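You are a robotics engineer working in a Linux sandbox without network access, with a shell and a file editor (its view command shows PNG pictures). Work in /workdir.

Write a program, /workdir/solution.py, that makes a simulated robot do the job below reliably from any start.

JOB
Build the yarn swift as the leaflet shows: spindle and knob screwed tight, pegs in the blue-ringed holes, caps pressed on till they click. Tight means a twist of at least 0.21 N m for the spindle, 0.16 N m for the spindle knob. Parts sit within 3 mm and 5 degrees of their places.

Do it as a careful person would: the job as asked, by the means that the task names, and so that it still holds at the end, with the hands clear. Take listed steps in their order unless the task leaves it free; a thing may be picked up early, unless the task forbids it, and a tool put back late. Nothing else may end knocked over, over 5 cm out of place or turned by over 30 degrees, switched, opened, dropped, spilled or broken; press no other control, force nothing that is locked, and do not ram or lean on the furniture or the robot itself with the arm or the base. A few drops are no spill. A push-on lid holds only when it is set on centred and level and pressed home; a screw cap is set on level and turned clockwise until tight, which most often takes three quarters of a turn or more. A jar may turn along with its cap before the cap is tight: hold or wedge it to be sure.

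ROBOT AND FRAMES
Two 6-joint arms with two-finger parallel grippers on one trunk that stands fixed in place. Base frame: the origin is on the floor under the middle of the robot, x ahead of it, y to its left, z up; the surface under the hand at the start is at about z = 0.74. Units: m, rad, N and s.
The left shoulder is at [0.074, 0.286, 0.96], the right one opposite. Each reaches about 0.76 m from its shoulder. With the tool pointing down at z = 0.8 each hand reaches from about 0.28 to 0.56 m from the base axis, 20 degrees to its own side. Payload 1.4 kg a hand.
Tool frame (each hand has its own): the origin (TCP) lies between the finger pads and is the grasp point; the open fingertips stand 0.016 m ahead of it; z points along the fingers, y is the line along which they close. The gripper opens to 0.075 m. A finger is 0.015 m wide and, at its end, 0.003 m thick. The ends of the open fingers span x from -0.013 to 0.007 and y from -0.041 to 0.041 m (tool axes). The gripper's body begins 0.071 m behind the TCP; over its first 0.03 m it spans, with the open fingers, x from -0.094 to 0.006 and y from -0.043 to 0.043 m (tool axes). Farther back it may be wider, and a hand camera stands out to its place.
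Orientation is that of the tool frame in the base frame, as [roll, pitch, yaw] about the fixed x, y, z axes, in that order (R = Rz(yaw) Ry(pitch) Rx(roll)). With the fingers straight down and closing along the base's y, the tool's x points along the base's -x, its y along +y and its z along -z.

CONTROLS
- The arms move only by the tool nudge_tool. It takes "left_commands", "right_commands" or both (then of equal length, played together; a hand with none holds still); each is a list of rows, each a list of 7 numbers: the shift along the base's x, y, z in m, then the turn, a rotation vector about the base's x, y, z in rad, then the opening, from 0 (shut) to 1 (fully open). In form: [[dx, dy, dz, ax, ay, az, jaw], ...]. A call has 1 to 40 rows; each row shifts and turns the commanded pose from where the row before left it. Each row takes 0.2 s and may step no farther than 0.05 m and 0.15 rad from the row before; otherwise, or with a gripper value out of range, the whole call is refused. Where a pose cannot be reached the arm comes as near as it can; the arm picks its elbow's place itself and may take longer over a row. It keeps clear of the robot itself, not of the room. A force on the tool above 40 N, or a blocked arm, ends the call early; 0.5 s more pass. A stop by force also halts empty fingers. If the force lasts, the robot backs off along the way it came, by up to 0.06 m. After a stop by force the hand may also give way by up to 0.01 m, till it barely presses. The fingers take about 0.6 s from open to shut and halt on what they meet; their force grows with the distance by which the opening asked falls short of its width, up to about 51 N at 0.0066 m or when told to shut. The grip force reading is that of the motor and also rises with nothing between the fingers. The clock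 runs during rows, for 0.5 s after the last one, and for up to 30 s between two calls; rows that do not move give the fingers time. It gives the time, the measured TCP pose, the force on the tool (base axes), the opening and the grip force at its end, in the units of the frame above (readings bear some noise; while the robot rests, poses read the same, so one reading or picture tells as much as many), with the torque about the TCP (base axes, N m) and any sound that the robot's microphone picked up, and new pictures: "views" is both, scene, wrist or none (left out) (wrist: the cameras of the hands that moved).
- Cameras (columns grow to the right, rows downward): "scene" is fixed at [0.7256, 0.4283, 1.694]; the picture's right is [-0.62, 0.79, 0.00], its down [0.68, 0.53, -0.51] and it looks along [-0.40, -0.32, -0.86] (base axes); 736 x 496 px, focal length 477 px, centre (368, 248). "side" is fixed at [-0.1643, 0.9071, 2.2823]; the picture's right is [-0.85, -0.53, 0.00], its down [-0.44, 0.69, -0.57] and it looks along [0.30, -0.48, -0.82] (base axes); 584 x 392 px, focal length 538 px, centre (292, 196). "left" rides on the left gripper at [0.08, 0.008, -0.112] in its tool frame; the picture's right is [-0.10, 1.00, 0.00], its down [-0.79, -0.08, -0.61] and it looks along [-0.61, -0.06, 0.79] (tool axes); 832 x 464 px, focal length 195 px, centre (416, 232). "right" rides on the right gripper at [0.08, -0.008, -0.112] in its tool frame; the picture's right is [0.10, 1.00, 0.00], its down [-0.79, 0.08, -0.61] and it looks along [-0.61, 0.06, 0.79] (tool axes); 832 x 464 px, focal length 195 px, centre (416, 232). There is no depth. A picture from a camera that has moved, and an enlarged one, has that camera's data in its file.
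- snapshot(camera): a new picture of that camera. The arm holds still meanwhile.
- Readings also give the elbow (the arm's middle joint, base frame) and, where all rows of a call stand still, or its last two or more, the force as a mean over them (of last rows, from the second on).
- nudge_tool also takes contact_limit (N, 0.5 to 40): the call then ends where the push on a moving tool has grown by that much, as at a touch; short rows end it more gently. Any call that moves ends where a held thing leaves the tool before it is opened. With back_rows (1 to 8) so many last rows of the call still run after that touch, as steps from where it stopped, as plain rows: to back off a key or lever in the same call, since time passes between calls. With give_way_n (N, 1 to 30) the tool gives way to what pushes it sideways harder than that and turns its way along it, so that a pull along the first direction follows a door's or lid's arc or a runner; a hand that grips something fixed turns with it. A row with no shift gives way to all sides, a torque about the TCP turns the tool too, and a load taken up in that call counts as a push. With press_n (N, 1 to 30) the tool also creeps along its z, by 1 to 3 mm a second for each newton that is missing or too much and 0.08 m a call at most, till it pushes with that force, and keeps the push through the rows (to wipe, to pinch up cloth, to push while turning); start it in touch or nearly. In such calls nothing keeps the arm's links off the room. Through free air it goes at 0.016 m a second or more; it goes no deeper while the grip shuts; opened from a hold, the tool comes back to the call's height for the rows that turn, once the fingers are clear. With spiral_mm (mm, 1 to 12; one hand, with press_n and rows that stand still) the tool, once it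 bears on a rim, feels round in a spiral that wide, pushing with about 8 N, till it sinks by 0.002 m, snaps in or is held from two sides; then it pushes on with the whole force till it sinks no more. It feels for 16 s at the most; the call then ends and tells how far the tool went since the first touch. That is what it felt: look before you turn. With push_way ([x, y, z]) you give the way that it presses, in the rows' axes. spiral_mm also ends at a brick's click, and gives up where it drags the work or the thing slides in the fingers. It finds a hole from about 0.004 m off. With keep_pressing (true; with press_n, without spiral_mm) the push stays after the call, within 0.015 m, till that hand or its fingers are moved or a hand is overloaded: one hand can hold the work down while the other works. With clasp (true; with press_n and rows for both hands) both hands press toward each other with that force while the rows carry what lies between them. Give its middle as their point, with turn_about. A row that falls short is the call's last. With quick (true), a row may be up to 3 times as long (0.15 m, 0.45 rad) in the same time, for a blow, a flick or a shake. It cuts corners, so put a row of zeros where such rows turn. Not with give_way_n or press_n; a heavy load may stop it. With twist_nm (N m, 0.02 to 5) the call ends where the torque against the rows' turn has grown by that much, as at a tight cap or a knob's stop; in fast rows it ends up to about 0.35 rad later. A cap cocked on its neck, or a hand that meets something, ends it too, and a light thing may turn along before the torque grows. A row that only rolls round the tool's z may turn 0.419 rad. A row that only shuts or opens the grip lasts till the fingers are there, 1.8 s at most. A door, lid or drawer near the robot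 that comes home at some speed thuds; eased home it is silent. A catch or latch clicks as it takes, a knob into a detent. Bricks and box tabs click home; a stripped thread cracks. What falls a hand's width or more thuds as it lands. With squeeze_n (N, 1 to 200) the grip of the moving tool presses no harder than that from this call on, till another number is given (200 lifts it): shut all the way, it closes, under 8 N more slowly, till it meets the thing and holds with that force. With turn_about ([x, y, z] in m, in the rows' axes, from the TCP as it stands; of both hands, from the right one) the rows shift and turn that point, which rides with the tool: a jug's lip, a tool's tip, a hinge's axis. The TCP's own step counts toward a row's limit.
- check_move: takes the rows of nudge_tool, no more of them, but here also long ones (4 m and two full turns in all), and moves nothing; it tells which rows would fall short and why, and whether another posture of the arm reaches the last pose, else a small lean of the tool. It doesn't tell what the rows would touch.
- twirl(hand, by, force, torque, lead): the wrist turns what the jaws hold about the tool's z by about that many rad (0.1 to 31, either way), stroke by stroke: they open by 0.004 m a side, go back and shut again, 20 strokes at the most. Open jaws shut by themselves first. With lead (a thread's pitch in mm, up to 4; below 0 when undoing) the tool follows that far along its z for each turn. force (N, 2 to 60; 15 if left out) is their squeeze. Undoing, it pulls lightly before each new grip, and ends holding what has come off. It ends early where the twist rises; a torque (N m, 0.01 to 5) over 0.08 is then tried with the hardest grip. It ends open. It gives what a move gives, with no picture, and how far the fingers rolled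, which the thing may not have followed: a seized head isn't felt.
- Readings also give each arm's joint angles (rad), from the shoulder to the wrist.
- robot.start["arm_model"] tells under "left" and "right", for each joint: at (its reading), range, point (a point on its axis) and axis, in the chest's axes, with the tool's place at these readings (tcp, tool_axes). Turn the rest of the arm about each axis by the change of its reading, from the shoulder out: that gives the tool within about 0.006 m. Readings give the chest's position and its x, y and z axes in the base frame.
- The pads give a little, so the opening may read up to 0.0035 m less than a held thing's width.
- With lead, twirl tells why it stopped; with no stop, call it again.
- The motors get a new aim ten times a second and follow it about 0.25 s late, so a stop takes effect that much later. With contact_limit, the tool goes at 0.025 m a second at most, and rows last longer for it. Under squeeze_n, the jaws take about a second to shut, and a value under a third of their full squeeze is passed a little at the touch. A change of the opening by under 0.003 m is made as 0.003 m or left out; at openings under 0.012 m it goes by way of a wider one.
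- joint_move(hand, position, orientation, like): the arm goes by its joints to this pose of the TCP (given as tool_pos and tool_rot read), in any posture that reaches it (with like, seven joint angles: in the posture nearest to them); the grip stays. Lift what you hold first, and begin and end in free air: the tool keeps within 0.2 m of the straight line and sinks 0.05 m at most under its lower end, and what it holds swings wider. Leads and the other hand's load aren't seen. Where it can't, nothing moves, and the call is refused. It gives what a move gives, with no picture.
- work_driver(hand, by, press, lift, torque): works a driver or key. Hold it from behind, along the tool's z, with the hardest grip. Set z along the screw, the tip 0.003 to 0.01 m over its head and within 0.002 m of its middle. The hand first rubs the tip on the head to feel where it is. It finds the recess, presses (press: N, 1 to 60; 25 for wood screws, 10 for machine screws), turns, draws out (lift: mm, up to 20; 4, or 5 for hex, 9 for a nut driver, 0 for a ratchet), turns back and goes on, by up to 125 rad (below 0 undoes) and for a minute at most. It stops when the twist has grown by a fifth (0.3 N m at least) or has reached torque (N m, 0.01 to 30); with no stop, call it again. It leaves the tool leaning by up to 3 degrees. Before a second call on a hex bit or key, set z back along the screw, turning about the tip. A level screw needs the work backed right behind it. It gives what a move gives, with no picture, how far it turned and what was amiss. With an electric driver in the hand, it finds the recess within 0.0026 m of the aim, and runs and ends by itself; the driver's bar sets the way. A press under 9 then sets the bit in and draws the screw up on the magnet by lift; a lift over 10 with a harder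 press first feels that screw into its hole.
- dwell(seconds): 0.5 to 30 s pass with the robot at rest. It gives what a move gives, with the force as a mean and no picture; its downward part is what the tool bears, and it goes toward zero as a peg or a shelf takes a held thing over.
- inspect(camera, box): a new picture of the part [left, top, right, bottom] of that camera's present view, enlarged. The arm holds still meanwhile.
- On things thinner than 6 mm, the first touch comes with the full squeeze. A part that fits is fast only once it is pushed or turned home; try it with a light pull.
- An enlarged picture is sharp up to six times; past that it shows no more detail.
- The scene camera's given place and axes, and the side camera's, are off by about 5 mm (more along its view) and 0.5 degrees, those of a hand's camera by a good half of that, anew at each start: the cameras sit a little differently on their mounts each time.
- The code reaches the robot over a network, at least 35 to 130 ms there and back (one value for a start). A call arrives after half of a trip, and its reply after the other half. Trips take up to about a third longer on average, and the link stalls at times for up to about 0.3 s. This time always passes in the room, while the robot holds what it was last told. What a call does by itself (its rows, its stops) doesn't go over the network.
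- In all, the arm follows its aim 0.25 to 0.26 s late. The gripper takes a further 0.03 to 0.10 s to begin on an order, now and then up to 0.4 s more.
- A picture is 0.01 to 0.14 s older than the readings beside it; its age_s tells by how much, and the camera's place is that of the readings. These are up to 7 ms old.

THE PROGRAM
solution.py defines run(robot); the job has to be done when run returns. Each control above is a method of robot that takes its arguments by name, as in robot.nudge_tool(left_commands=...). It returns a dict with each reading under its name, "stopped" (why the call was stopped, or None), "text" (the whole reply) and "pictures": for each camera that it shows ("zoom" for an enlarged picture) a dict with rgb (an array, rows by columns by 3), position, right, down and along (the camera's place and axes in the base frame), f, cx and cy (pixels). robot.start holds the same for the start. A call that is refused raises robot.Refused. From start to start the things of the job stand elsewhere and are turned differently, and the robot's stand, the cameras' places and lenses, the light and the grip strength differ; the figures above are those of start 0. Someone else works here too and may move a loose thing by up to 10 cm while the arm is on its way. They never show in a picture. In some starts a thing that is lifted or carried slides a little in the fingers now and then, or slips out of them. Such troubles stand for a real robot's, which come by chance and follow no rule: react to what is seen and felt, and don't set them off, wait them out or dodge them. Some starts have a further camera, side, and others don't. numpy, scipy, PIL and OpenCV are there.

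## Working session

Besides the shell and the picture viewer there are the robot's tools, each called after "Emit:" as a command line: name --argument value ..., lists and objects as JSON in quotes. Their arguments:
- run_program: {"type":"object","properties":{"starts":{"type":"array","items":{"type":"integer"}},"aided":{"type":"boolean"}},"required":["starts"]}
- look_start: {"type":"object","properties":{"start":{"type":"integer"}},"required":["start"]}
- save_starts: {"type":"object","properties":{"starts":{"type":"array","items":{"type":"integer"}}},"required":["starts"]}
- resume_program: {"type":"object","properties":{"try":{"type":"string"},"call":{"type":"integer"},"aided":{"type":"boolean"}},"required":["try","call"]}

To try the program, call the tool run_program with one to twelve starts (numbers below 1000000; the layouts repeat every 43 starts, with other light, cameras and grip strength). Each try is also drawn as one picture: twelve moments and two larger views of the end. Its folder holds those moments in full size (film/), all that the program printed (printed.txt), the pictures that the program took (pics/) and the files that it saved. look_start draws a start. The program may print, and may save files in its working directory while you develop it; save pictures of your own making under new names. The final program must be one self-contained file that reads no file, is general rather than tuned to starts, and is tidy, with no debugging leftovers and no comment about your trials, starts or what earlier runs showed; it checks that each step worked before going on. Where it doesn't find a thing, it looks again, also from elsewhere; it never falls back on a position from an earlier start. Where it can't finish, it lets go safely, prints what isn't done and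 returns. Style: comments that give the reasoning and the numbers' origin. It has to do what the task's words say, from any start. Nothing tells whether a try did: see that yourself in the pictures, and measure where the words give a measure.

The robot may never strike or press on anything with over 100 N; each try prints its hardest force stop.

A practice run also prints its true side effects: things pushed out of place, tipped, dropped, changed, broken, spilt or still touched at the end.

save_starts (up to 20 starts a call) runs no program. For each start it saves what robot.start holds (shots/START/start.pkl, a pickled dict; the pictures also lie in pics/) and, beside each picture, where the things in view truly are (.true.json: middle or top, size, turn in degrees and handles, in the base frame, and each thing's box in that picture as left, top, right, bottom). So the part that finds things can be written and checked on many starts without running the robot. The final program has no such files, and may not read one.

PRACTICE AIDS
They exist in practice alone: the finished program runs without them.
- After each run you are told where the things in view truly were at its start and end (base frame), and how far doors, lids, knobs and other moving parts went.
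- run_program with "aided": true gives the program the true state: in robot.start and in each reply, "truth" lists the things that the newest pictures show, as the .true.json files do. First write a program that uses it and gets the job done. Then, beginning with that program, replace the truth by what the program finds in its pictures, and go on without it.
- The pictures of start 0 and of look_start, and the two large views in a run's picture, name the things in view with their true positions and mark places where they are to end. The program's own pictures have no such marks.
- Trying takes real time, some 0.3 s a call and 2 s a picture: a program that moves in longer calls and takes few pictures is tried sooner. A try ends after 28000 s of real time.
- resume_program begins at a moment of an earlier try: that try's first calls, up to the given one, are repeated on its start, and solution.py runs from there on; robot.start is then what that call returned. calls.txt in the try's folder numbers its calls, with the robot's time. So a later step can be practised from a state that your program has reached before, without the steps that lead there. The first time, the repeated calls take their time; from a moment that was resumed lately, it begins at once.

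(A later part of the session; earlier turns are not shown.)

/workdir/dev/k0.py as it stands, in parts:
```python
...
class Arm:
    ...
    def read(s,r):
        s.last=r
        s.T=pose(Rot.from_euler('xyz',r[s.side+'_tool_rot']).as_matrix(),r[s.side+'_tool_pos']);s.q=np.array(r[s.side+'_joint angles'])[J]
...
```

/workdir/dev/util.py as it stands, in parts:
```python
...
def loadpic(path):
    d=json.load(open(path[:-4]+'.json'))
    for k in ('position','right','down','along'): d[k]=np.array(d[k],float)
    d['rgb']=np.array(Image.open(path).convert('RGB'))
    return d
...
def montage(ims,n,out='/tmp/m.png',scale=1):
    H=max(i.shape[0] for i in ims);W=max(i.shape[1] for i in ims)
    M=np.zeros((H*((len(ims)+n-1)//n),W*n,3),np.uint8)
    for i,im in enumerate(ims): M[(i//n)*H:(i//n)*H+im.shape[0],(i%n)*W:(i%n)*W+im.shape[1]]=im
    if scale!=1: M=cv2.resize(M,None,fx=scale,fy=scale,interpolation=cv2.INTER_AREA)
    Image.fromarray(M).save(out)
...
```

View /tmp/m.png

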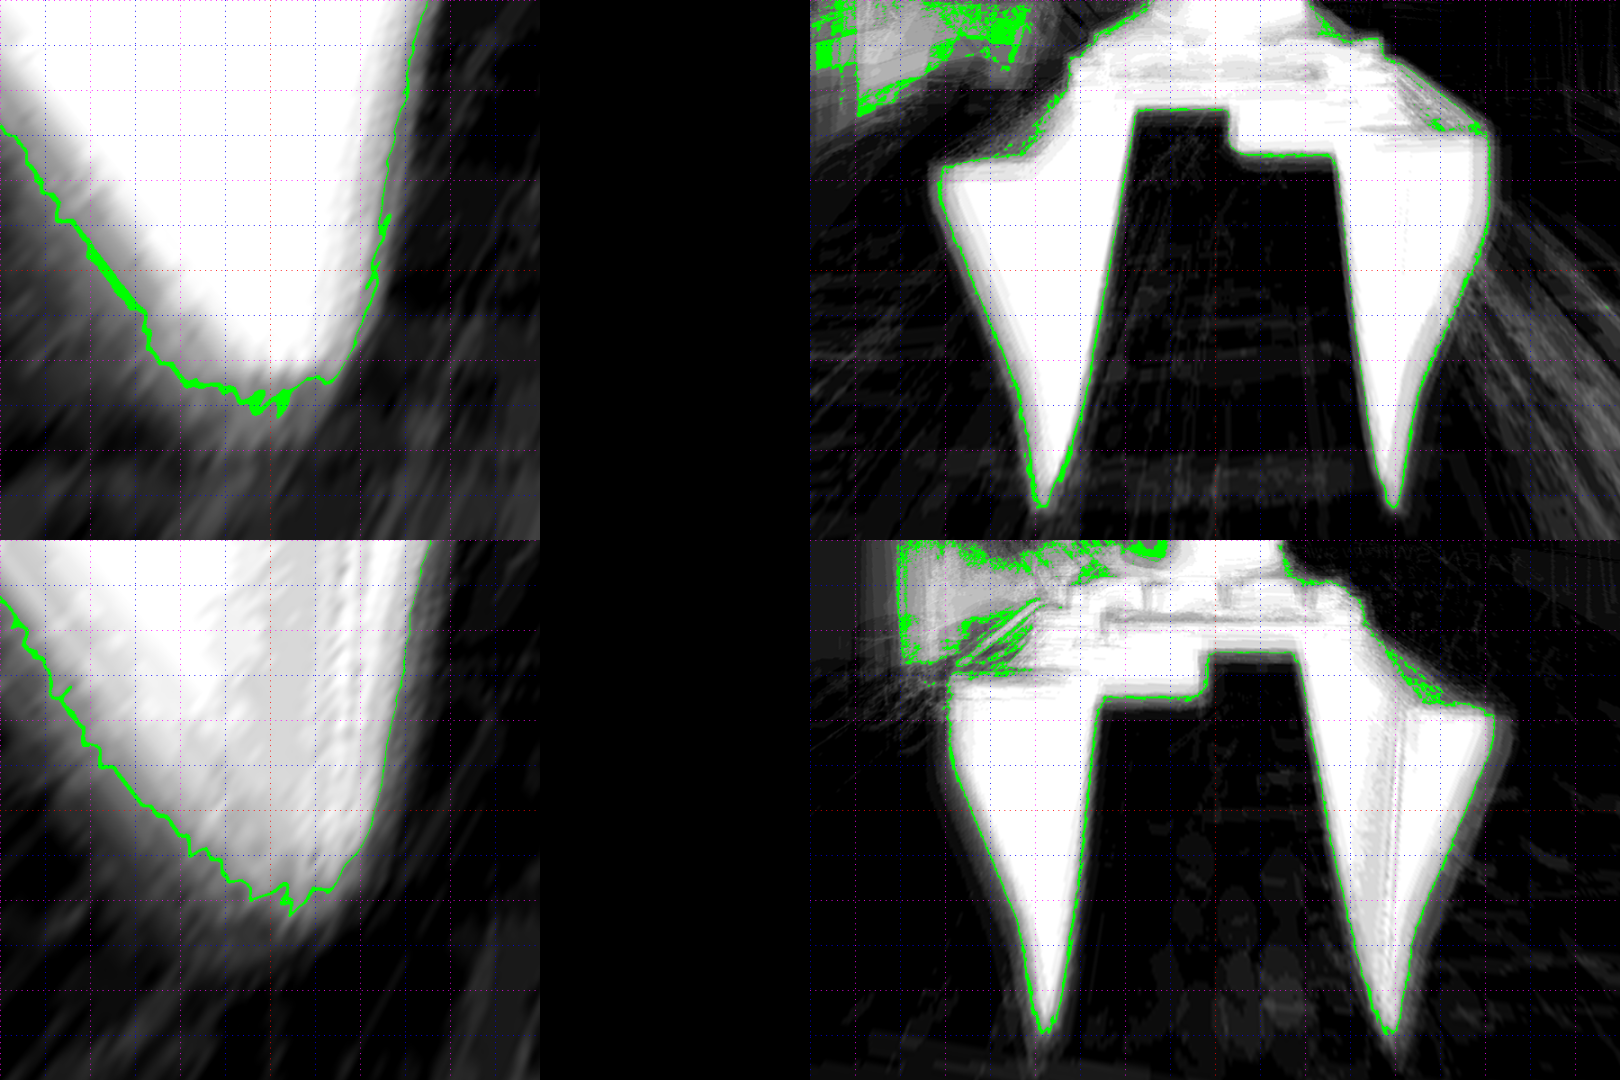

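```bash
cd /workdir; mkdir -p src; cat > src/a_geometry.py <<'E'
import itertools

import cv2
import numpy as np
from scipy.spatial import ConvexHull
from scipy.spatial.transform import Rotation

MM = 0.001
DEG = np.pi / 180
X, Y, Z = np.eye(3)


class Trouble(Exception):
    """A step can't be done."""


# ---------------------------------------------------------------- poses (4 x 4 matrices)

def rot(vector):
    return cv2.Rodrigues(np.asarray(vector, float))[0]


def rotvec(R):
    return Rotation.from_matrix(R).as_rotvec()


def unit(v):
    return v / (np.linalg.norm(v, axis=-1, keepdims=True) + 1e-12)


def norm(v):
    return float(np.linalg.norm(v))


def angle(a, b):
    return float(np.arccos(np.clip(unit(a) @ unit(b), -1, 1)))


def wrap(a, period=2 * np.pi):
    return (a + period / 2) % period - period / 2


def swing(a, b):
    """The smallest turn that takes direction a to direction b."""
    return rot(unit(np.cross(a, b)) * angle(a, b))


def pose(p=(0, 0, 0), R=np.eye(3)):
    T = np.eye(4)
    T[:3, :3], T[:3, 3] = R, p
    return T


def flat(p, yaw=0.0):
    return pose(p, rot(Z * yaw))


def yaw_of(T):
    return float(np.arctan2(T[1, 0], T[0, 0]))


def inv(T):
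    return pose(-T[:3, :3].T @ T[:3, 3], T[:3, :3].T)


def apply(T, points):
    return np.asarray(points) @ T[:3, :3].T + T[:3, 3]


def shifted(T, shift):
    return pose(T[:3, 3] + shift, T[:3, :3])


def turned(T, R, about):
    return pose(about + R @ (T[:3, 3] - about), R @ T[:3, :3])


def stepped(T, step):
    """T after a step: a shift, then a turn about T's origin, both in the outer frame's axes."""
    return pose(T[:3, 3] + step[:3], rot(step[3:]) @ T[:3, :3])


def step_between(A, B):
    return np.r_[B[:3, 3] - A[:3, 3], rotvec(B[:3, :3] @ A[:3, :3].T)]


def spread(xy, z, tilt, yaw):
    """A pose's covariance from its standard deviations in mm and degrees."""
    return np.diag(np.array([xy * MM, xy * MM, z * MM, tilt * DEG, tilt * DEG, yaw * DEG]) ** 2)
E
cat > src/b_shapes.py <<'E'


# ---------------------------------------------------------------- shapes
# All sizes are in mm and were measured in enlarged pictures of the parts.

# Each colour as log brightness against the table's mat, log(red / green) and log(green / blue).
COLOURS = {
    "mat": (0.0, -0.15, 0.24), "pale": (0.1, 0.22, 0.44), "dark": (-0.5, 0.32, 0.27),
    "grey": (-0.05, -0.02, -0.02), "black": (-1.0, 0.0, 0.0), "steel": (0.0, 0.0, 0.0),
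    "white": (0.4, 0.0, 0.04), "teal": (-0.1, -0.9, 0.02), "hole": (-1.2, 0.25, 0.2),
    "red": (-0.2, 0.75, 0.1), "blue": (-0.1, -0.25, -0.33), "yellow": (0.25, 0.06, 0.6),
}
COLOUR = {name: i for i, name in enumerate(COLOURS)}
PALETTE = np.array(list(COLOURS.values()))


class Solid:
    """A convex piece of one colour: its faces as planes, its edges with the faces that meet there."""

    def __init__(self, corners, colour):
        self.corners = np.asarray(corners, float) * MM
        self.colour = COLOUR[colour]
        hull = ConvexHull(self.corners)
        _, first, face = np.unique(hull.equations.round(6) + 0.0, axis=0, return_index=True, return_inverse=True)
        self.planes = hull.equations[first]
        edges = [(*np.delete(triangle, k), face[i], face[j])
                 for i, triangle in enumerate(hull.simplices)
                 for k, j in enumerate(hull.neighbors[i]) if i < j and face[i] != face[j]]
        a, b, self.face_a, self.face_b = np.array(edges).T
        self.starts, self.ends = self.corners[a], self.corners[b]
        self.sharp = np.sum(self.planes[self.face_a, :3] * self.planes[self.face_b, :3], 1) < np.cos(50 * DEG)
        self.middle = (self.corners.min(0) + self.corners.max(0)) / 2
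        self.radius = np.linalg.norm(self.corners - self.middle, axis=1).max()

    def height(self, points):
        """How far the points lie outside each face's plane."""
        return points @ self.planes[:, :3].T + self.planes[:, 3]

    def hit(self, eye, rays):
        """How far along each unit ray the solid begins (inf for a miss), and on which face."""
        rate = rays @ self.planes[:, :3].T
        t = -self.height(eye) / np.where(np.abs(rate) < 1e-9, 1e-9, rate)
        entry = np.where(rate < 0, t, -np.inf)
        near = entry.max(1)
        met = (near > 0) & (near < np.where(rate >= 0, t, np.inf).min(1))
        return np.where(met, near, np.inf), entry.argmax(1)


def box(xs, ys, zs, colour):
    return Solid(list(itertools.product(xs, ys, zs)), colour)


def lathe(profile, colour, sides=32):
    """A turned piece about z from its (radius, height) profile."""
    turn = np.arange(sides) * 2 * np.pi / sides
    return Solid([(r * np.cos(a), r * np.sin(a), z) for r, z in profile for a in turn], colour)


def rod(radius, z0, z1, colour, sides=32):
    return lathe([(radius, z0), (radius, z1)], colour, sides)


class Shape:
    """Solids, and circles on them: (x, z, radius, +1 if seen from above else -1, inner, outer colour)."""

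    def __init__(self, solids, circles=(), is_round=False):
        self.solids, self.circles, self.is_round = solids, circles, is_round
        self.corners = np.vstack([solid.corners for solid in solids])
        self.middle = (self.corners.min(0) + self.corners.max(0)) / 2
        self.radius = np.linalg.norm(self.corners - self.middle, axis=1).max()

    def gap(self, points):
        """Each point's distance from the shape; a little short beside its edges."""
        return np.min([solid.height(points).max(1) for solid in self.solids], 0)


def lapped_bar(length, width, height, colour, notch_up, hole=0.0, rings=False, extra=()):
    """A bar along x, its origin under its middle. The half-lap notch has 0.4 mm of play a side."""
    ys, notch = (-width / 2, width / 2), width / 2 + 0.4
    web = (0, height / 2) if notch_up else (height / 2, height)
    solids = [box((-length / 2, -notch), ys, (0, height), colour), box((notch, length / 2), ys, (0, height), colour),
              box((-notch, notch), ys, web, colour), *extra]
    circles = [(0, web[1], hole, 1, "hole", colour)] if hole else []
    if rings:
        for side, (x, ring) in itertools.product((-1, 1), ((90, "white"), (120, "yellow"), (150, "blue"), (180, "red"))):
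            circles += [(side * x, height, 9.6, 1, ring, colour), (side * x, height, 4.4, 1, "hole", ring)]
    return Shape(solids, circles)


PALE_FOOT = lapped_bar(280, 40, 24, "pale", True, extra=[rod(3.8, 12, 38, "steel", 16)])
DARK_FOOT = lapped_bar(280, 40, 24, "dark", False, hole=4.6)
PALE_ARM = lapped_bar(400, 36, 20, "pale", True, hole=6.6, rings=True)
DARK_ARM = lapped_bar(400, 36, 20, "dark", False, hole=6.6, rings=True)
SPINDLE = Shape([rod(15.7, 0, 18, "black"), rod(6, 18, 51, "steel", 24), rod(3.8, 51, 63, "steel", 16)], is_round=True)
BUSH = Shape([rod(22, 0, 12, "white", 48)], [(0, 12, 6.4, 1, "grey", "white")], is_round=True)
KNOB = Shape([rod(10, 0, 10, "black"), rod(17.6, 10, 22, "black")], is_round=True)
PEG = Shape([rod(4, 0, 14, "pale", 16), rod(8, 14, 109, "pale", 24), rod(4, 109, 117, "pale", 16)], is_round=True)
CAP = Shape([lathe([(15, 0), (15, 14), (11, 17.5), (5, 19.6)], "teal")], is_round=True)
RACK = Shape([box((-140, 140), (-100, 100), (0, 8), "grey"), box((90, 130), (-100, 100), (8, 24), "grey")])
REST = Shape([box((-110, 110), (-100, 100), (0, 6), "grey"), box((-90, -70), (-100, 100), (6, 16), "grey"),
              box((70, 90), (-100, 100), (6, 16), "grey")])


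def hand_shape(opening):
    """Fingers and body in the tool frame. A finger is a wedge: (z, back x, front x, thickness)."""
    cuts = ((14, -6, 5, 3), (-13, -26, 6, 7.5), (-45, -46, 7, 23), (-72, -90, 8, 24))
    solids = [Solid([(x, side * (opening / MM / 2 + y), z) for z, back, front, thick in pair
                     for x in (back, front) for y in (0, thick)], "black")
              for side in (-1, 1) for pair in zip(cuts, cuts[1:])]
    return Shape(solids + [box((-94, 10), (-46, 46), (-90, -64), "black"),
                           box((-75, -13), (-31, 31), (-200, -90), "black")])
E
cat > src/c_vision.py <<'E'


# ---------------------------------------------------------------- pictures and model fitting

class Body:
    """A rigid thing: its pose in its parent's frame (the base frame if there is none), and how sure that is."""

    def __init__(self, name, shape=None, T=None, parent=None, cov=None):
        self.name, self.shape, self.parent = name, shape, parent
        self.local = np.eye(4) if T is None else T
        self.cov = cov

    @property
    def T(self):
        return self.local if self.parent is None else self.parent.T @ self.local

    @property
    def p(self):
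        return self.T[:3, 3]

    @property
    def axis(self):
        return self.T[:3, 2]

    @property
    def middle(self):
        return apply(self.T, self.shape.middle)

    def put(self, T, cov=None):
        self.local = T if self.parent is None else inv(self.parent.T) @ T
        self.cov = self.cov if cov is None else cov

    def attach(self, parent, cov=None):
        T, self.parent = self.T, parent
        self.put(T, cov)

    def rides_on(self, other):
        return self is other or (self.parent is not None and self.parent.rides_on(other))


class Picture:
    """A picture and the body of its camera (x right, y down, z along the view)."""

    def __init__(self, data, camera, cast=(0, 0)):
        self.rgb = np.asarray(data["rgb"], np.float32)
        self.camera, self.cast = camera, np.r_[0, cast]
        self.f, self.centre = data["f"], np.array([data["cx"], data["cy"]])
        self.size = np.array(self.rgb.shape[1::-1])

    def project(self, points):
        seen = apply(inv(self.camera.T), points)
        return self.centre + self.f * seen[..., :2] / np.maximum(seen[..., 2:], 1e-4)

    def rays(self, pixels):
        ahead = (np.asarray(pixels, float) - self.centre) / self.f
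        return unit(np.concatenate([ahead, np.ones_like(ahead[..., :1])], -1)) @ self.camera.T[:3, :3].T

    def on_plane(self, pixels, z):
        rays, eye = self.rays(pixels), self.camera.p
        return eye + rays * (z - eye[2]) / np.minimum(rays[..., 2:], -1e-3)

    def holds(self, pixels, margin=2):
        return np.all((pixels > margin) & (pixels < self.size - margin), -1)

    def sample(self, pixels):
        grid = (pixels - 0.5).astype(np.float32)
        return cv2.remap(self.rgb, grid[..., 0], grid[..., 1], cv2.INTER_LINEAR, borderMode=cv2.BORDER_REPLICATE)

    def tones(self, rgb):
        """Colours as in COLOURS, less the camera's cast. The 10 added levels keep dark grain from counting."""
        r, g, b = np.moveaxis(np.log(rgb + 10), -1, 0)
        return np.stack([(r + g + b) / 3, r - g, g - b], -1) - self.cast


def camera_pose(data):
    axes = np.array([data["right"], data["down"], data["along"]]).T
    return pose(data["position"], Rotation.from_matrix(axes).as_matrix())


def trace(bodies, eye, rays):
    """What each ray meets first: distance, the body's index (-1 for none), colour and face normal."""
    distance, owner, colour = np.full(len(rays), np.inf), np.full(len(rays), -1), np.full(len(rays), -1)
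    normal = np.zeros((len(rays), 3))
    for index, body in enumerate(bodies):
        T = body.T
        start, ways = apply(inv(T), eye), rays @ T[:3, :3]
        for solid in body.shape.solids:
            to = solid.middle - start
            near = np.flatnonzero(to @ to - np.maximum(ways @ to, 0) ** 2 < solid.radius ** 2)
            if len(near):
                t, face = solid.hit(start, ways[near])
                first = t < distance[near]
                near = near[first]
                distance[near], owner[near], colour[near] = t[first], index, solid.colour
                normal[near] = solid.planes[face[first], :3] @ T[:3, :3].T
    return distance, owner, colour, normal


def edge_points(shape, eye, spacing):
    """Points along the edges that face an eye: place, direction, and a circle's two colours (else -1)."""
    points, ways, colours = [], [], []
    for solid in shape.solids:
        facing = solid.height(eye) > 0
        a, b = facing[solid.face_a], facing[solid.face_b]
        shown = np.flatnonzero((a != b) | (a & solid.sharp))
        if not len(shown):
            continue
        spans = solid.ends[shown] - solid.starts[shown]
        lengths = np.linalg.norm(spans, axis=1)
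        ends = np.cumsum(lengths)
        at = np.arange(spacing / 2, ends[-1], spacing)
        edge = np.searchsorted(ends, at)
        points.append(solid.ends[shown][edge] - spans[edge] * ((ends[edge] - at) / lengths[edge])[:, None])
        ways.append(unit(spans[edge]))
        colours.append(np.full((len(at), 2), -1))
    for x, z, radius, side, inner, outer in shape.circles:
        if (eye[2] - z * MM) * side > 0:
            turn = np.linspace(0, 2 * np.pi, max(8, int(2 * np.pi * radius * MM / spacing)), endpoint=False)
            out = np.c_[np.cos(turn), np.sin(turn), 0 * turn]
            points.append((np.array([x, 0, z]) + radius * out) * MM)
            ways.append(np.cross(Z * side, out))
            colours.append(np.tile([COLOUR[inner], COLOUR[outer]], (len(turn), 1)))
    return np.vstack(points), np.vstack(ways), np.vstack(colours)


class Edges:
    """The edges of one body that a picture should show, and where along their normals they are found."""

    def __init__(self, picture, body, bodies):
        self.picture, self.body = picture, body
        T, eye = body.T, picture.camera.p
        size = body.shape.radius
        spacing = max(3 * norm(body.middle - eye) / picture.f, size / 25 if size < 0.1 else size / 50)
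        local, ways, colours = edge_points(body.shape, apply(inv(T), eye), spacing)
        points = apply(T, local)
        pixels = picture.project(points)
        along = picture.project(points + 0.1 * MM * ways @ T[:3, :3].T) - pixels
        keep = picture.holds(pixels, 5) & ((points - eye) @ picture.camera.axis > 0.02)
        local, points, pixels, colours = local[keep], points[keep], pixels[keep], colours[keep]
        normals = unit(along[keep])[:, ::-1] * [-1, 1]
        distance = np.linalg.norm(points - eye, axis=1)
        scale = picture.f / ((points - eye) @ picture.camera.axis)

        # A ray on either side of an edge tells what lies there, and whether something hides the edge.
        aside = normals * np.maximum(1.0, 0.5 * MM * scale)[:, None]
        both = trace(bodies, eye, picture.rays(np.vstack([pixels - aside, pixels + aside])))
        depth, owner, colour, face = (np.stack(np.split(value, 2), 1) for value in both)
        own = owner == bodies.index(body)
        close = np.abs(depth - distance[:, None]) < 6 * MM
        hidden = (depth < distance[:, None] - np.where(own, 6, 1.5) * MM).any(1)
        circle = colours[:, 0] >= 0
        seamless = (colour[:, 0] == colour[:, 1]) & close.all(1) & (np.sum(face[:, 0] * face[:, 1], 1) > 0.8)
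        keep = ~hidden & (own & close).any(1) & np.where(circle, own.all(1), ~seamless)
        colour = np.where(circle[:, None], colours, colour)
        keep &= (colour >= 0).all(1)
        self.local, self.normals, self.colours, self.scale = local[keep], normals[keep], colour[keep], scale[keep]
        self.crease = self.colours[:, 0] == self.colours[:, 1]
        self.found, self.weight = pixels[keep], np.zeros(keep.sum())

    def search(self, reach):
        """Take the best step between the two expected colours within reach (m) of each edge point."""
        if not len(self.local):
            return
        picture = self.picture
        pixels = picture.project(apply(self.body.T, self.local))
        limit = np.clip(reach * self.scale, 2.5, 60)
        stride = np.maximum(0.7, limit / 16)[:, None]
        offsets = np.arange(-22, 23) * stride
        line = pixels[:, None] + offsets[..., None] * self.normals[:, None]
        beside = self.normals[:, None, ::-1] * [-1, 1] * np.maximum(1.0, 0.3 * MM * self.scale)[:, None, None]
        tones = picture.tones(np.mean([picture.sample(line + k * beside) for k in (-1, 0, 1)], 0))
        before = (tones[:, 1:-7] + tones[:, 2:-6]) / 2
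        after = (tones[:, 6:-2] + tones[:, 7:-1]) / 2
        offsets = offsets[:, 4:-4]

        # Shade changes brightness much and hue little, so hue counts threefold.
        weights = np.array([1, 3, 3])
        step = (after - before) * weights
        slope = np.sum((tones[:, 5:-3] - tones[:, 3:-5]) * weights * unit(step), -1)
        expected = PALETTE[self.colours][:, None]
        leeway = 0.09 + 0.3 * np.abs(expected[..., 1:])
        misfit = np.sum(((np.stack([before, after], 2)[..., 1:] - expected[..., 1:]) / leeway) ** 2, (2, 3))
        misfit += ((step[..., 0] - expected[..., 1, 0] + expected[..., 0, 0]) / 0.5) ** 2
        strength = np.linalg.norm(step, axis=-1)
        score = strength ** 2 / (strength ** 2 + 0.15 ** 2) / (1 + misfit / 6) ** 2
        peak = (slope >= np.roll(slope, 1, 1)) & (slope >= np.roll(slope, -1, 1)) & (slope > 0.04)
        score *= peak & (np.abs(offsets) <= limit[:, None]) & picture.holds(line[:, 4:-4], 3)
        best = np.argmax(score * np.sqrt(np.minimum(slope, 0.6).clip(0)) * np.exp(-0.7 * (offsets / limit[:, None]) ** 2), 1)
        best = best.clip(1, offsets.shape[1] - 2)
        rows = np.arange(len(best))
        low, top, high = (slope[rows, best + k] for k in (-1, 0, 1))
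        between = np.clip(0.5 * (low - high) / np.minimum(low - 2 * top + high, -1e-6), -0.5, 0.5)
        self.found = pixels + self.normals * (offsets[rows, best] + between * stride[:, 0])[:, None]
        self.weight = score[rows, best] * np.where(self.crease, 0.5, 1.0)

    def misses(self):
        """How far each edge lies from where it was found (m, across the view), and how that grows as it moves."""
        picture = self.picture
        points = apply(self.body.T, self.local)
        camera = picture.camera.T
        seen = apply(inv(camera), points)
        pixels = picture.centre + picture.f * seen[:, :2] / seen[:, 2:]
        slant = -np.sum(self.normals * seen[:, :2], 1) / seen[:, 2]
        rate = np.c_[self.normals, slant] @ camera[:3, :3].T
        return points, np.sum((pixels - self.found) * self.normals, 1) / self.scale, rate

    def matched(self):
        """For each edge between two colours, whether it was found where the model has it."""
        tolerance = 0.5 * MM + 0.8 / self.scale
        return ((np.abs(self.misses()[1]) < tolerance) & (self.weight > 0.1))[~self.crease]


def fit(pictures, fitted, free, bodies, reaches):
    """Move the free bodies (parts, hands, cameras) till the fitted ones' edges lie on the pictures' edges.

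    Each free body is held to its former pose by its covariance, which is then replaced by the new one.
    The search narrows through the given reaches (mm). Returns each fitted body's matched share and count.
    """
    former = [body.T if body.parent is None else body.local for body in free]
    priors = [np.linalg.inv(body.cov) for body in free]
    for reach in reaches:
        seen = [Edges(picture, body, bodies) for picture in pictures for body in fitted]
        seen = [edges for edges in seen if len(edges.local)]
        for edges in seen:
            edges.search(reach * MM)
        for width in (0.6, 0.35, 0.25):
            H, g = np.zeros((6 * len(free),) * 2), np.zeros(6 * len(free))
            for edges in seen:
                points, miss, rate = edges.misses()
                # An edge is good to 0.3 px and 0.15 mm; beyond some 30 points of a body, errors are shared.
                noise = np.hypot(0.3 / edges.scale, 0.15 * MM)
                scatter = np.maximum(noise, 0.25 * reach * MM)
                weight = edges.weight / (1 + (miss / np.maximum(2 * noise, width * reach * MM)) ** 2) ** 2
                weight /= scatter ** 2 * max(1, len(miss) / 30)
                J = np.zeros((len(miss), 6 * len(free)))
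                for i, body in enumerate(free):
                    sign = int(edges.body.rides_on(body)) - int(edges.picture.camera.rides_on(body))
                    if sign:
                        axes = np.eye(3) if body.parent is None else body.parent.T[:3, :3]
                        J[:, 6 * i:6 * i + 6] = sign * np.c_[rate @ axes, np.cross(points - body.p, rate) @ axes]
                H += J.T @ (J * weight[:, None])
                g += J.T @ (weight * miss)
            for i, body in enumerate(free):
                block = slice(6 * i, 6 * i + 6)
                H[block, block] += priors[i]
                g[block] += priors[i] @ step_between(former[i], body.local)
                if body.shape is not None and body.shape.is_round:
                    H[6 * i + 3:6 * i + 6, 6 * i + 3:6 * i + 6] += 1e4 * np.outer(body.local[:3, 2], body.local[:3, 2])
            cov = np.linalg.inv(H)
            for body, step in zip(free, (-cov @ g).reshape(-1, 6)):
                body.local = stepped(body.local, step)
    for i, body in enumerate(free):
        body.cov = cov[6 * i:6 * i + 6, 6 * i:6 * i + 6]
    matches = {body: np.concatenate([edges.matched() for edges in seen if edges.body is body] + [[]]) for body in fitted}
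    return {body: (match.mean() if len(match) else 0.0, len(match)) for body, match in matches.items()}
E
cat > dev/lib.py <<'E'
import glob,sys,os,json,pickle,time
sys.path.insert(0,'/workdir/dev')
from util import montage,loadpic,planeview
for _f in sorted(glob.glob('/workdir/src/[a-y]_*.py')): exec(compile(open(_f).read(),_f,'exec'))
SH={'pale swift foot':PALE_FOOT,'dark swift foot':DARK_FOOT,'pale swift arm':PALE_ARM,'dark swift arm':DARK_ARM,'spindle':SPINDLE,'nylon bush':BUSH,'spindle knob':KNOB,'skein peg':PEG,'peg cap':CAP,'peg rack':RACK,'bar rest':REST}
def truthlist(s):
    out={}
    for f in glob.glob(f'/workdir/shots/{s}/pics/*.true.json'):
        for t in json.load(open(f))['things']: out[t['name'],tuple(t['centre'])]=t
    return list(out.values())
def truebodies(things,flatonly=True):
    B=[]
    for t in things:
        if t['name'] not in SH or (t['tilt']>1 and flatonly): continue
        yaw=(t['yaw']+(90 if t['name'] in('peg rack','bar rest') else 0))*DEG
        B.append(Body(t['name'],SH[t['name']],flat([*t['centre'][:2],t['foot_top_z'][0]],yaw)))
    have={b.name:b for b in B}
    if 'peg rack' in have and 'bar rest' not in have: B.append(Body('bar rest',REST,shifted(have['peg rack'].T,[.04,.67,0])))
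    if 'bar rest' in have and 'peg rack' not in have: B.append(Body('peg rack',RACK,shifted(have['bar rest'].T,[-.04,-.67,0])))
    return B
def draw(picture,fitted,bodies,k=1,reach=1.5,found=True):
    im=cv2.resize(picture.rgb.astype(np.uint8),None,fx=k,fy=k,interpolation=cv2.INTER_CUBIC)
    for b in fitted:
        e=Edges(picture,b,bodies)
        if not len(e.local): continue
        e.search(reach*MM); _,miss,_=e.misses()
        ok=(np.abs(miss)<0.5*MM+0.8/e.scale)&(e.weight>0.1)
        for p,o,c in zip(picture.project(apply(b.T,e.local)),ok,e.crease):
            cv2.circle(im,tuple(np.round((p*k-0.5)*16).astype(int)),18,((0,0,255) if c else (255,0,255)) if o else (255,0,0),-1,cv2.LINE_AA,4)
    return im
E
cat > /tmp/t.py <<'E'
exec(open('/workdir/dev/lib.py').read())
log=pickle.load(open('runs/005_start7/log.pkl','rb'))
B=truebodies(truthlist(7)); TAB=Body('table',Shape([box((240,1000),(-600,660),(720,740),'mat')]))
cam=Body('cam',None,camera_pose(log[0]['pictures']['scene']),cov=spread(8,8,.6,.6))
P=[Picture(l['pictures']['zoom'],cam) for l in log if l.get('tag') in('bars','rack','pale swift foot')]
t=time.time();T0=cam.T
r=fit(P,[b for b in B if 'swift' in b.name or 'rack' in b.name],[cam],B+[TAB],(12,8,5,3,2,1.2,1))
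print({b.name:v for b,v in r.items()},time.time()-t,step_between(T0,cam.T))
P=[Picture(l['pictures']['zoom'],cam) for l in log if l.get('tag') in('bars','rack','skein peg','peg cap')]
montage([draw(p,B,B+[TAB],1) for p in P],2,scale=1.3)
E
python3 /tmp/t.py
```

```text
{'pale swift foot': (np.float64(1.0), 352), 'dark swift foot': (np.float64(0.9008620689655172), 232), 'pale swift arm': (np.float64(0.9784172661870504), 417), 'dark swift arm': (np.float64(0.9543269230769231), 416), 'peg rack': (np.float64(0.8345864661654135), 266)} 0.44837355613708496 [ 0.00464367 -0.00497212  0.00941833 -0.00262501 -0.001626    0.00402511]
```

View /tmp/m.png

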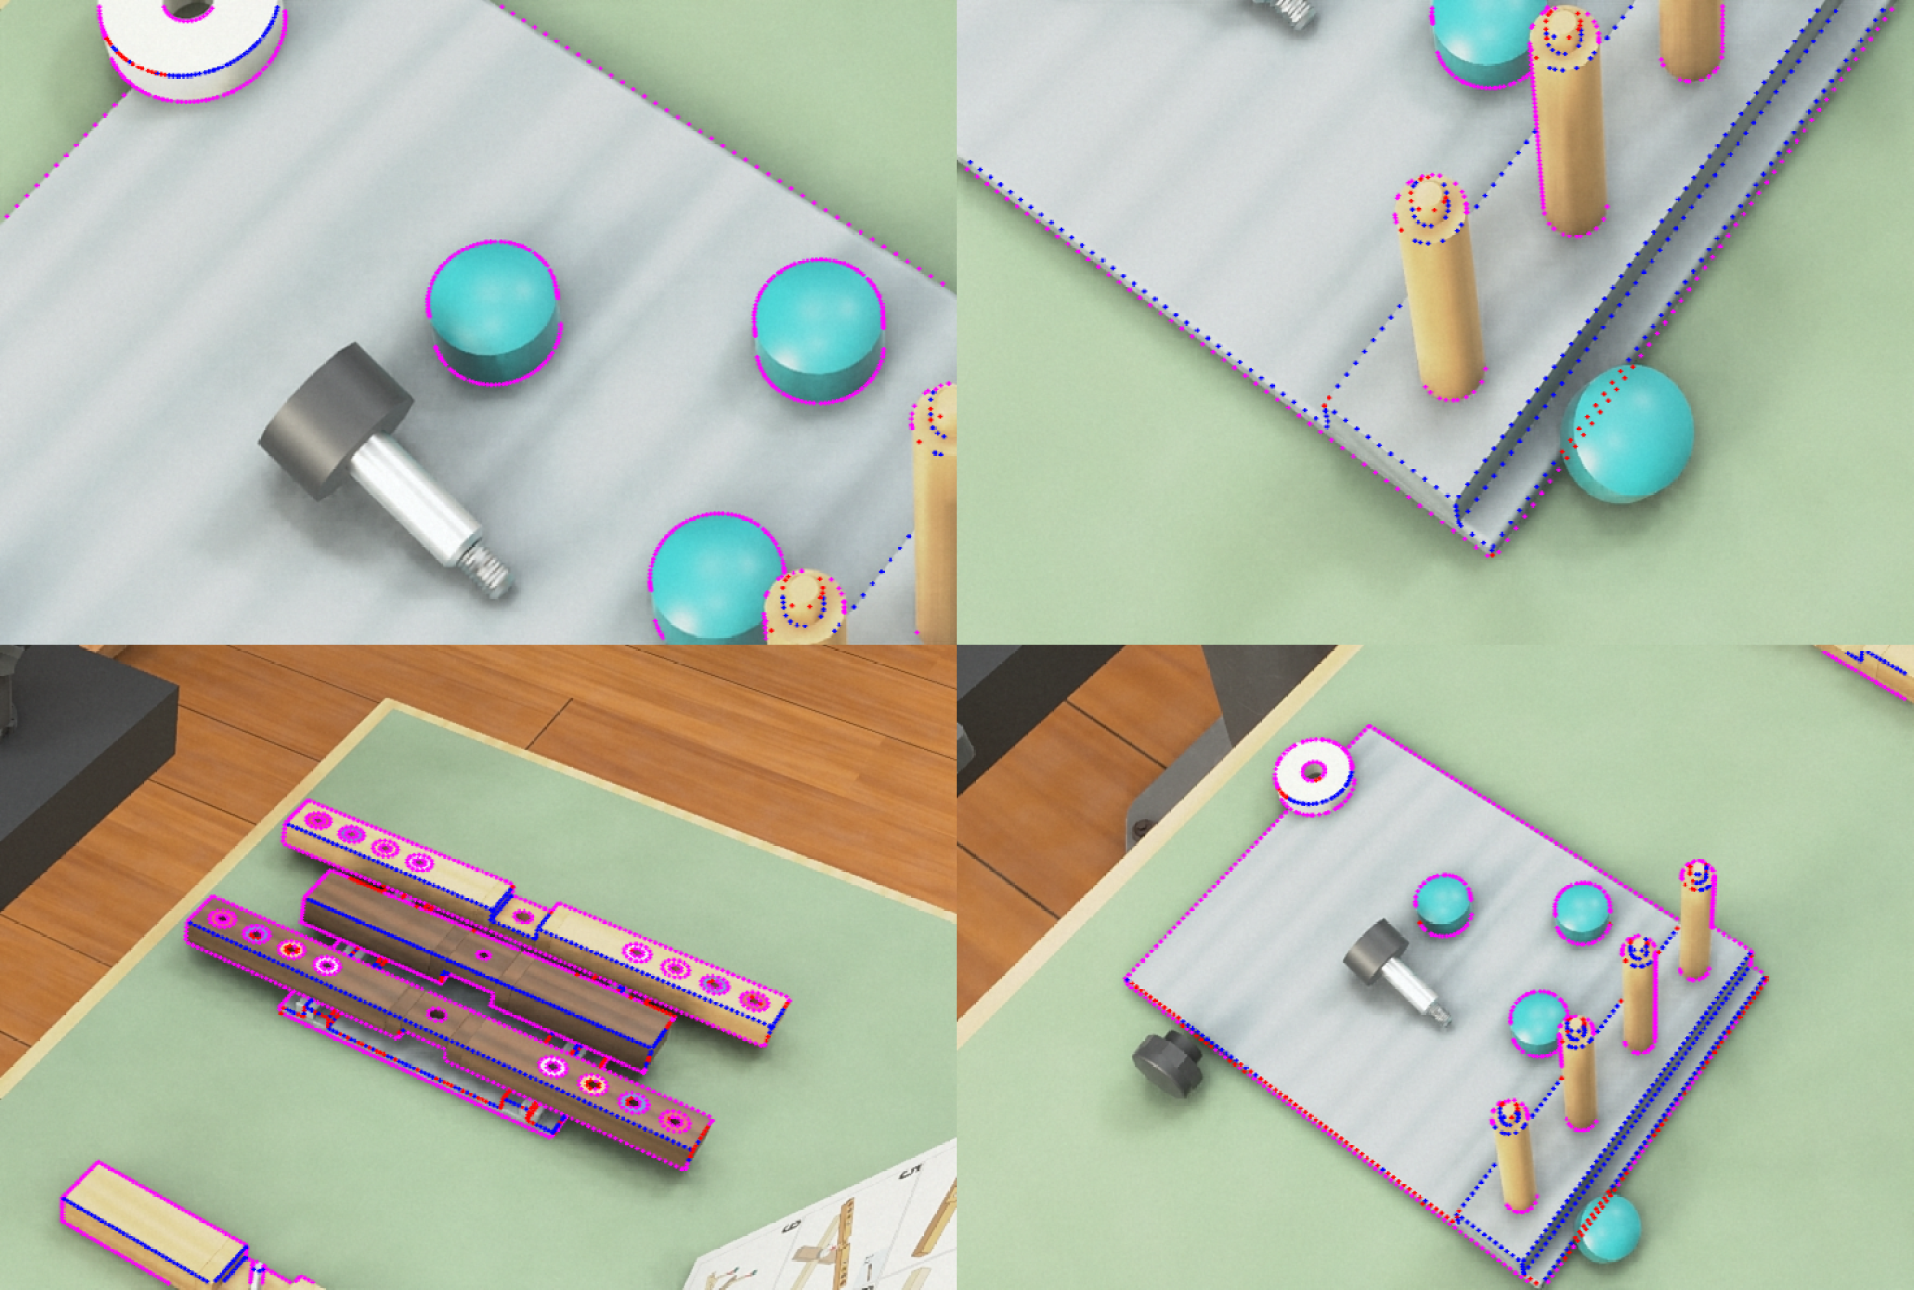

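```bash
cd /workdir; python3 - <<'E'
s=open('src/c_vision.py').read()
a=s.index('def trace(');b=s.index('class Edges')
s=s[:a]+'''def trace(bodies, eye, rays):
    """What each ray meets first: distance, body and solid (by index), colour (each -1 for none), face normal."""
    distance, normal = np.full(len(rays), np.inf), np.zeros((len(rays), 3))
    owner, piece, colour = np.full((3, len(rays)), -1)
    for index, body in enumerate(bodies):
        T = body.T
        start, ways = apply(inv(T), eye), rays @ T[:3, :3]
        for number, solid in enumerate(body.shape.solids):
            to = solid.middle - start
            near = np.flatnonzero((to @ to - np.maximum(ways @ to, 0) ** 2 < solid.radius ** 2)
                                  | (to @ to < solid.radius ** 2))
            if len(near):
                t, face = solid.hit(start, ways[near])
                first = t < distance[near]
                near = near[first]
                distance[near], owner[near], piece[near], colour[near] = t[first], index, number, solid.colour
                normal[near] = solid.planes[face[first], :3] @ T[:3, :3].T
    return distance, owner, piece, colour, normal


def edge_points(shape, eye, spacing):
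    """Points along the edges that face an eye: place, direction, and (solid, -1, -1) or a circle's (-1, colours)."""
    points, ways, kinds = [], [], []
    for number, solid in enumerate(shape.solids):
        facing = solid.height(eye) > 0
        a, b = facing[solid.face_a], facing[solid.face_b]
        shown = np.flatnonzero((a != b) | (a & solid.sharp))
        if not len(shown):
            continue
        spans = solid.ends[shown] - solid.starts[shown]
        lengths = np.linalg.norm(spans, axis=1)
        ends = np.cumsum(lengths)
        at = np.arange(spacing / 2, ends[-1], spacing)
        edge = np.searchsorted(ends, at)
        points.append(solid.ends[shown][edge] - spans[edge] * ((ends[edge] - at) / lengths[edge])[:, None])
        ways.append(unit(spans[edge]))
        kinds.append(np.tile([number, -1, -1], (len(at), 1)))
    for x, z, radius, side, inner, outer in shape.circles:
        if (eye[2] - z * MM) * side > 0:
            turn = np.linspace(0, 2 * np.pi, max(8, int(2 * np.pi * radius * MM / spacing)), endpoint=False)
            out = np.c_[np.cos(turn), np.sin(turn), 0 * turn]
            points.append((np.array([x, 0, z]) + radius * out) * MM)
            ways.append(np.cross(Z * side, out))
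            kinds.append(np.tile([-1, COLOUR[inner], COLOUR[outer]], (len(turn), 1)))
    return np.vstack(points), np.vstack(ways), np.vstack(kinds)


'''+s[b:]
s=s.replace("local, ways, colours = edge_points","local, ways, kinds = edge_points").replace("local, points, pixels, colours = local[keep], points[keep], pixels[keep], colours[keep]","local, points, pixels, kinds = local[keep], points[keep], pixels[keep], kinds[keep]")
a=s.index('        depth, owner, colour, face =');b=s.index('        keep &= (colour >= 0)')
s=s[:a]+'''        depth, owner, piece, colour, face = (np.stack(np.split(value, 2), 1) for value in both)
        own, circle = owner == bodies.index(body), kinds[:, 0] < 0
        itself = own & ((piece == kinds[:, :1]) | circle[:, None])
        beyond = depth - distance[:, None]
        hidden = (~itself & (beyond < -2 * MM)).any(1) | (circle & (beyond < -5 * MM).any(1))
        seamless = ((colour[:, 0] == colour[:, 1]) & (np.abs(beyond) < 5 * MM).all(1)
                    & (np.sum(face[:, 0] * face[:, 1], 1) > 0.8))
        keep = ~hidden & np.where(circle, own.all(1), itself.any(1) & ~seamless)
        colour = np.where(circle[:, None], kinds[:, 1:], colour)
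'''+s[b:]
open('src/c_vision.py','w').write(s)
E
cat >> dev/lib.py <<'E'
def table_for(B):
    r=[b for b in B if b.name=='bar rest'][0].p
    return Body('table',Shape([box((-215,530),(-950,300),(-20,0),'mat')]),pose([r[0],r[1],0.74]))
def coarse_cam(p,cam,bodies,hand,span=9,step=1.5):
    g=np.stack(np.meshgrid(np.arange(4,p.size[0],7.),np.arange(4,p.size[1],7.)),-1).reshape(-1,2)
    rays=p.rays(g);d,o,_,c,_=trace(bodies+hand,p.camera.p,rays)
    k=(o>=0)&(o<len(bodies))
    Xw=p.camera.p+rays[k]*d[k,None];c=c[k]
    t=p.tones(cv2.GaussianBlur(p.rgb,(0,0),1.5))
    L=np.exp(-0.5*np.sum(((t[:,:,None,1:]-PALETTE[:5,1:])/0.1)**2,-1)).astype(np.float32)
    L=cv2.GaussianBlur(L[...,:4].copy(),(0,0),2.5);k=c<4;Xw=Xw[k];c=c[k]
    w=1/np.sqrt(np.bincount(c)[c]);T0=cam.T;best=(-1,None);a=np.arange(-span,span+.1,step)*DEG
    for r in itertools.product(a,a,a):
        cam.put(turned(T0,rot(r),T0[:3,3]));uv=p.project(Xw).astype(int).clip(0,p.size-1)
        s=L[uv[:,1],uv[:,0],c]@w
        if s>best[0]:best=(s,cam.T)
    cam.put(best[1])
E
cat > /tmp/t.py <<'E'
exec(open('/workdir/dev/lib.py').read())
from k0 import Kin
out={}
for s in (0,2,16):
    log=pickle.load(open(f'runs/004_start{s}/log.pkl','rb'))
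    B=truebodies(truthlist(s)); TAB=table_for(B); rows=[]
    for l in log[1:23]:
        d=l['pictures']['left']
        Tr=pose(l['left_tool_pos'],Rotation.from_euler('xyz',l['left_tool_rot']).as_matrix())
        hand=Body('hand',hand_shape(0.075),Tr,cov=spread(15,15,3,3)); cam=Body('cam',None,inv(Tr)@camera_pose(d),hand)
        p=Picture(d,cam); coarse_cam(p,hand,B+[TAB],[hand],7.5,2.5) if 0 else None
        c2=Body('c',None,camera_pose(d)); p2=Picture(d,c2); coarse_cam(p2,c2,B+[TAB],[hand],8,2); hand.put(c2.T@inv(cam.local))
        F=[b for b in B if 'swift' in b.name]
        r=fit([p],F,[hand],B+[TAB,hand],(15,10,7,5,3,2,1.5,1))
        q=sum(v[0]*v[1] for v in r.values())/sum(v[1] for v in r.values())
        e=step_between(Tr,hand.T)
        rows.append(dict(q=np.array(l['left_joint angles'])[[0,1,3,4,5,6]],Tr=Tr,T=hand.T,cov=hand.cov,qual=q,cmd=l['cmd']))
        if s==2: print(rows[-1]['q'],(e[:3]/MM).round(1),(e[3:]/DEG).round(2),round(q,2),(np.sqrt(np.diag(hand.cov))/np.r_[[MM]*3,[DEG]*3]).round(2)[[0,3]])
    out[s]=rows; print(s,[round(float(r['qual']),2) for r in rows])
pickle.dump(out,open('/tmp/cal.pkl','wb'))
E
time python3 /tmp/t.py
```

```text
0 [0.92, 0.92, 0.93, 0.9, 0.93, 0.88, 0.89, 0.9, 0.94, 0.92, 0.9, 0.93, 0.91, 0.93, 0.97, 0.94, 0.91, 0.92, 0.89, 0.96, 0.96, 0.94]
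[-0.391 -0.105  2.187  0.878  1.58   0.902] [1.3 8.1 0.9] [-0.25 -4.16  3.27] 0.83 [0.46 0.26]
[ 0.38   0.194  1.773  1.124  1.754 -0.75 ] [-4.2 -3.  -3.6] [-1.67 -4.04  3.68] 0.87 [0.75 0.15]
[ 0.138 -0.262  2.234  0.902  1.6   -1.285] [-1.8 -0.7  2.1] [-1.12 -3.42  3.24] 0.82 [0.62 0.14]
[0.197 0.417 1.503 1.154 1.812 0.36 ] [-2.5 -1.7 -3.4] [-1.57 -5.24  3.37] 0.84 [0.48 0.1 ]
[-0.15   0.829  1.014  1.395  1.667 -0.611] [-1.1  1.2 -4.4] [ 0.77 -4.2   3.44] 0.81 [0.48 0.1 ]
[-0.244 -0.208  2.15   0.997  1.609  1.121] [2.4 7.4 1.5] [-0.94 -4.29  3.17] 0.81 [0.59 0.27]
[-0.307 -0.169  2.431  0.349  1.639  0.956] [1.2 5.7 6.6] [-1.48 -4.83  2.73] 0.89 [0.34 0.19]
[ 0.026  0.262  1.855  0.67   1.515 -1.168] [-3.1  1.4  4. ] [-0.82 -3.58  3.58] 0.81 [0.49 0.13]
[0.077 0.005 2.222 0.569 1.772 1.121] [1.5 1.2 4.8] [-2.26 -5.03  3.13] 0.81 [0.44 0.22]
[-0.171  0.412  1.628  1.117  1.492  0.534] [ 0.9 -0.1 -2.5] [ 0.89 -3.95  3.5 ] 0.83 [0.46 0.12]
[0.272 0.003 2.183 0.476 1.74  0.291] [-1.6 -3.1  3.2] [-2.97 -4.2   3.01] 0.85 [0.33 0.06]
[-0.012  0.147  1.883  0.654  1.756  1.429] [1.5 2.5 8.1] [-2.41 -4.68  2.71] 0.84 [0.69 0.19]
[0.283 0.469 1.688 0.78  1.236 0.459] [-1.1 -4.1 -0.5] [-1.06 -2.11  3.52] 0.9 [0.32 0.07]
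[0.037 0.377 1.813 0.52  1.401 0.002] [-1.7 -2.6  3.9] [-1.68 -3.3   2.97] 0.85 [0.32 0.07]
[0.239 0.01  1.969 0.764 1.557 0.333] [-1.9 -3.1  2. ] [-2.31 -3.96  3.12] 0.85 [0.49 0.08]
[ 0.213 -0.082  2.368  0.323  1.871 -0.782] [-3.4 -2.8  3.5] [-2.64 -4.2   2.69] 0.86 [0.38 0.09]
[-0.541  0.405  1.681  0.827  1.216 -0.449] [-2.1  5.6  2.2] [ 0.41 -2.9   3.01] 0.76 [0.56 0.09]
[-0.243  0.363  1.634  1.066  1.812  1.574] [1.6 7.5 1.1] [ 0.26 -5.31  3.52] 0.9 [0.61 0.21]
[-0.351 -0.066  2.3    0.489  1.604  1.049] [1.4 7.1 4.7] [-0.97 -4.62  3.13] 0.86 [0.41 0.2 ]
[ 0.227  0.147  2.051  0.389  1.67  -1.241] [-4.2 -1.4  4.9] [-2.22 -3.42  3.19] 0.86 [0.52 0.13]
[ 0.22   0.356  1.511  1.244  1.361 -1.428] [-2.2 -2.4 -0.5] [-0.04 -2.82  3.34] 0.87 [0.94 0.14]
[ 0.14   0.665  1.382  1.155  1.726 -0.546] [-3.  -2.6 -4.5] [-0.55 -4.5   3.42] 0.84 [0.38 0.1 ]
2 [0.83, 0.87, 0.82, 0.84, 0.81, 0.81, 0.89, 0.81, 0.81, 0.83, 0.85, 0.84, 0.9, 0.85, 0.85, 0.86, 0.76, 0.9, 0.86, 0.86, 0.87, 0.84]
16 [0.91, 0.92, 0.91, 0.93, 0.91, 0.95, 0.94, 0.92, 0.92, 0.9, 0.94, 0.94, 0.91, 0.93, 0.91, 0.97, 0.98, 0.95, 0.93, 0.94, 0.92, 0.93]
real	0m25.375s
user	0m25.106s
sys	0m0.419s
```

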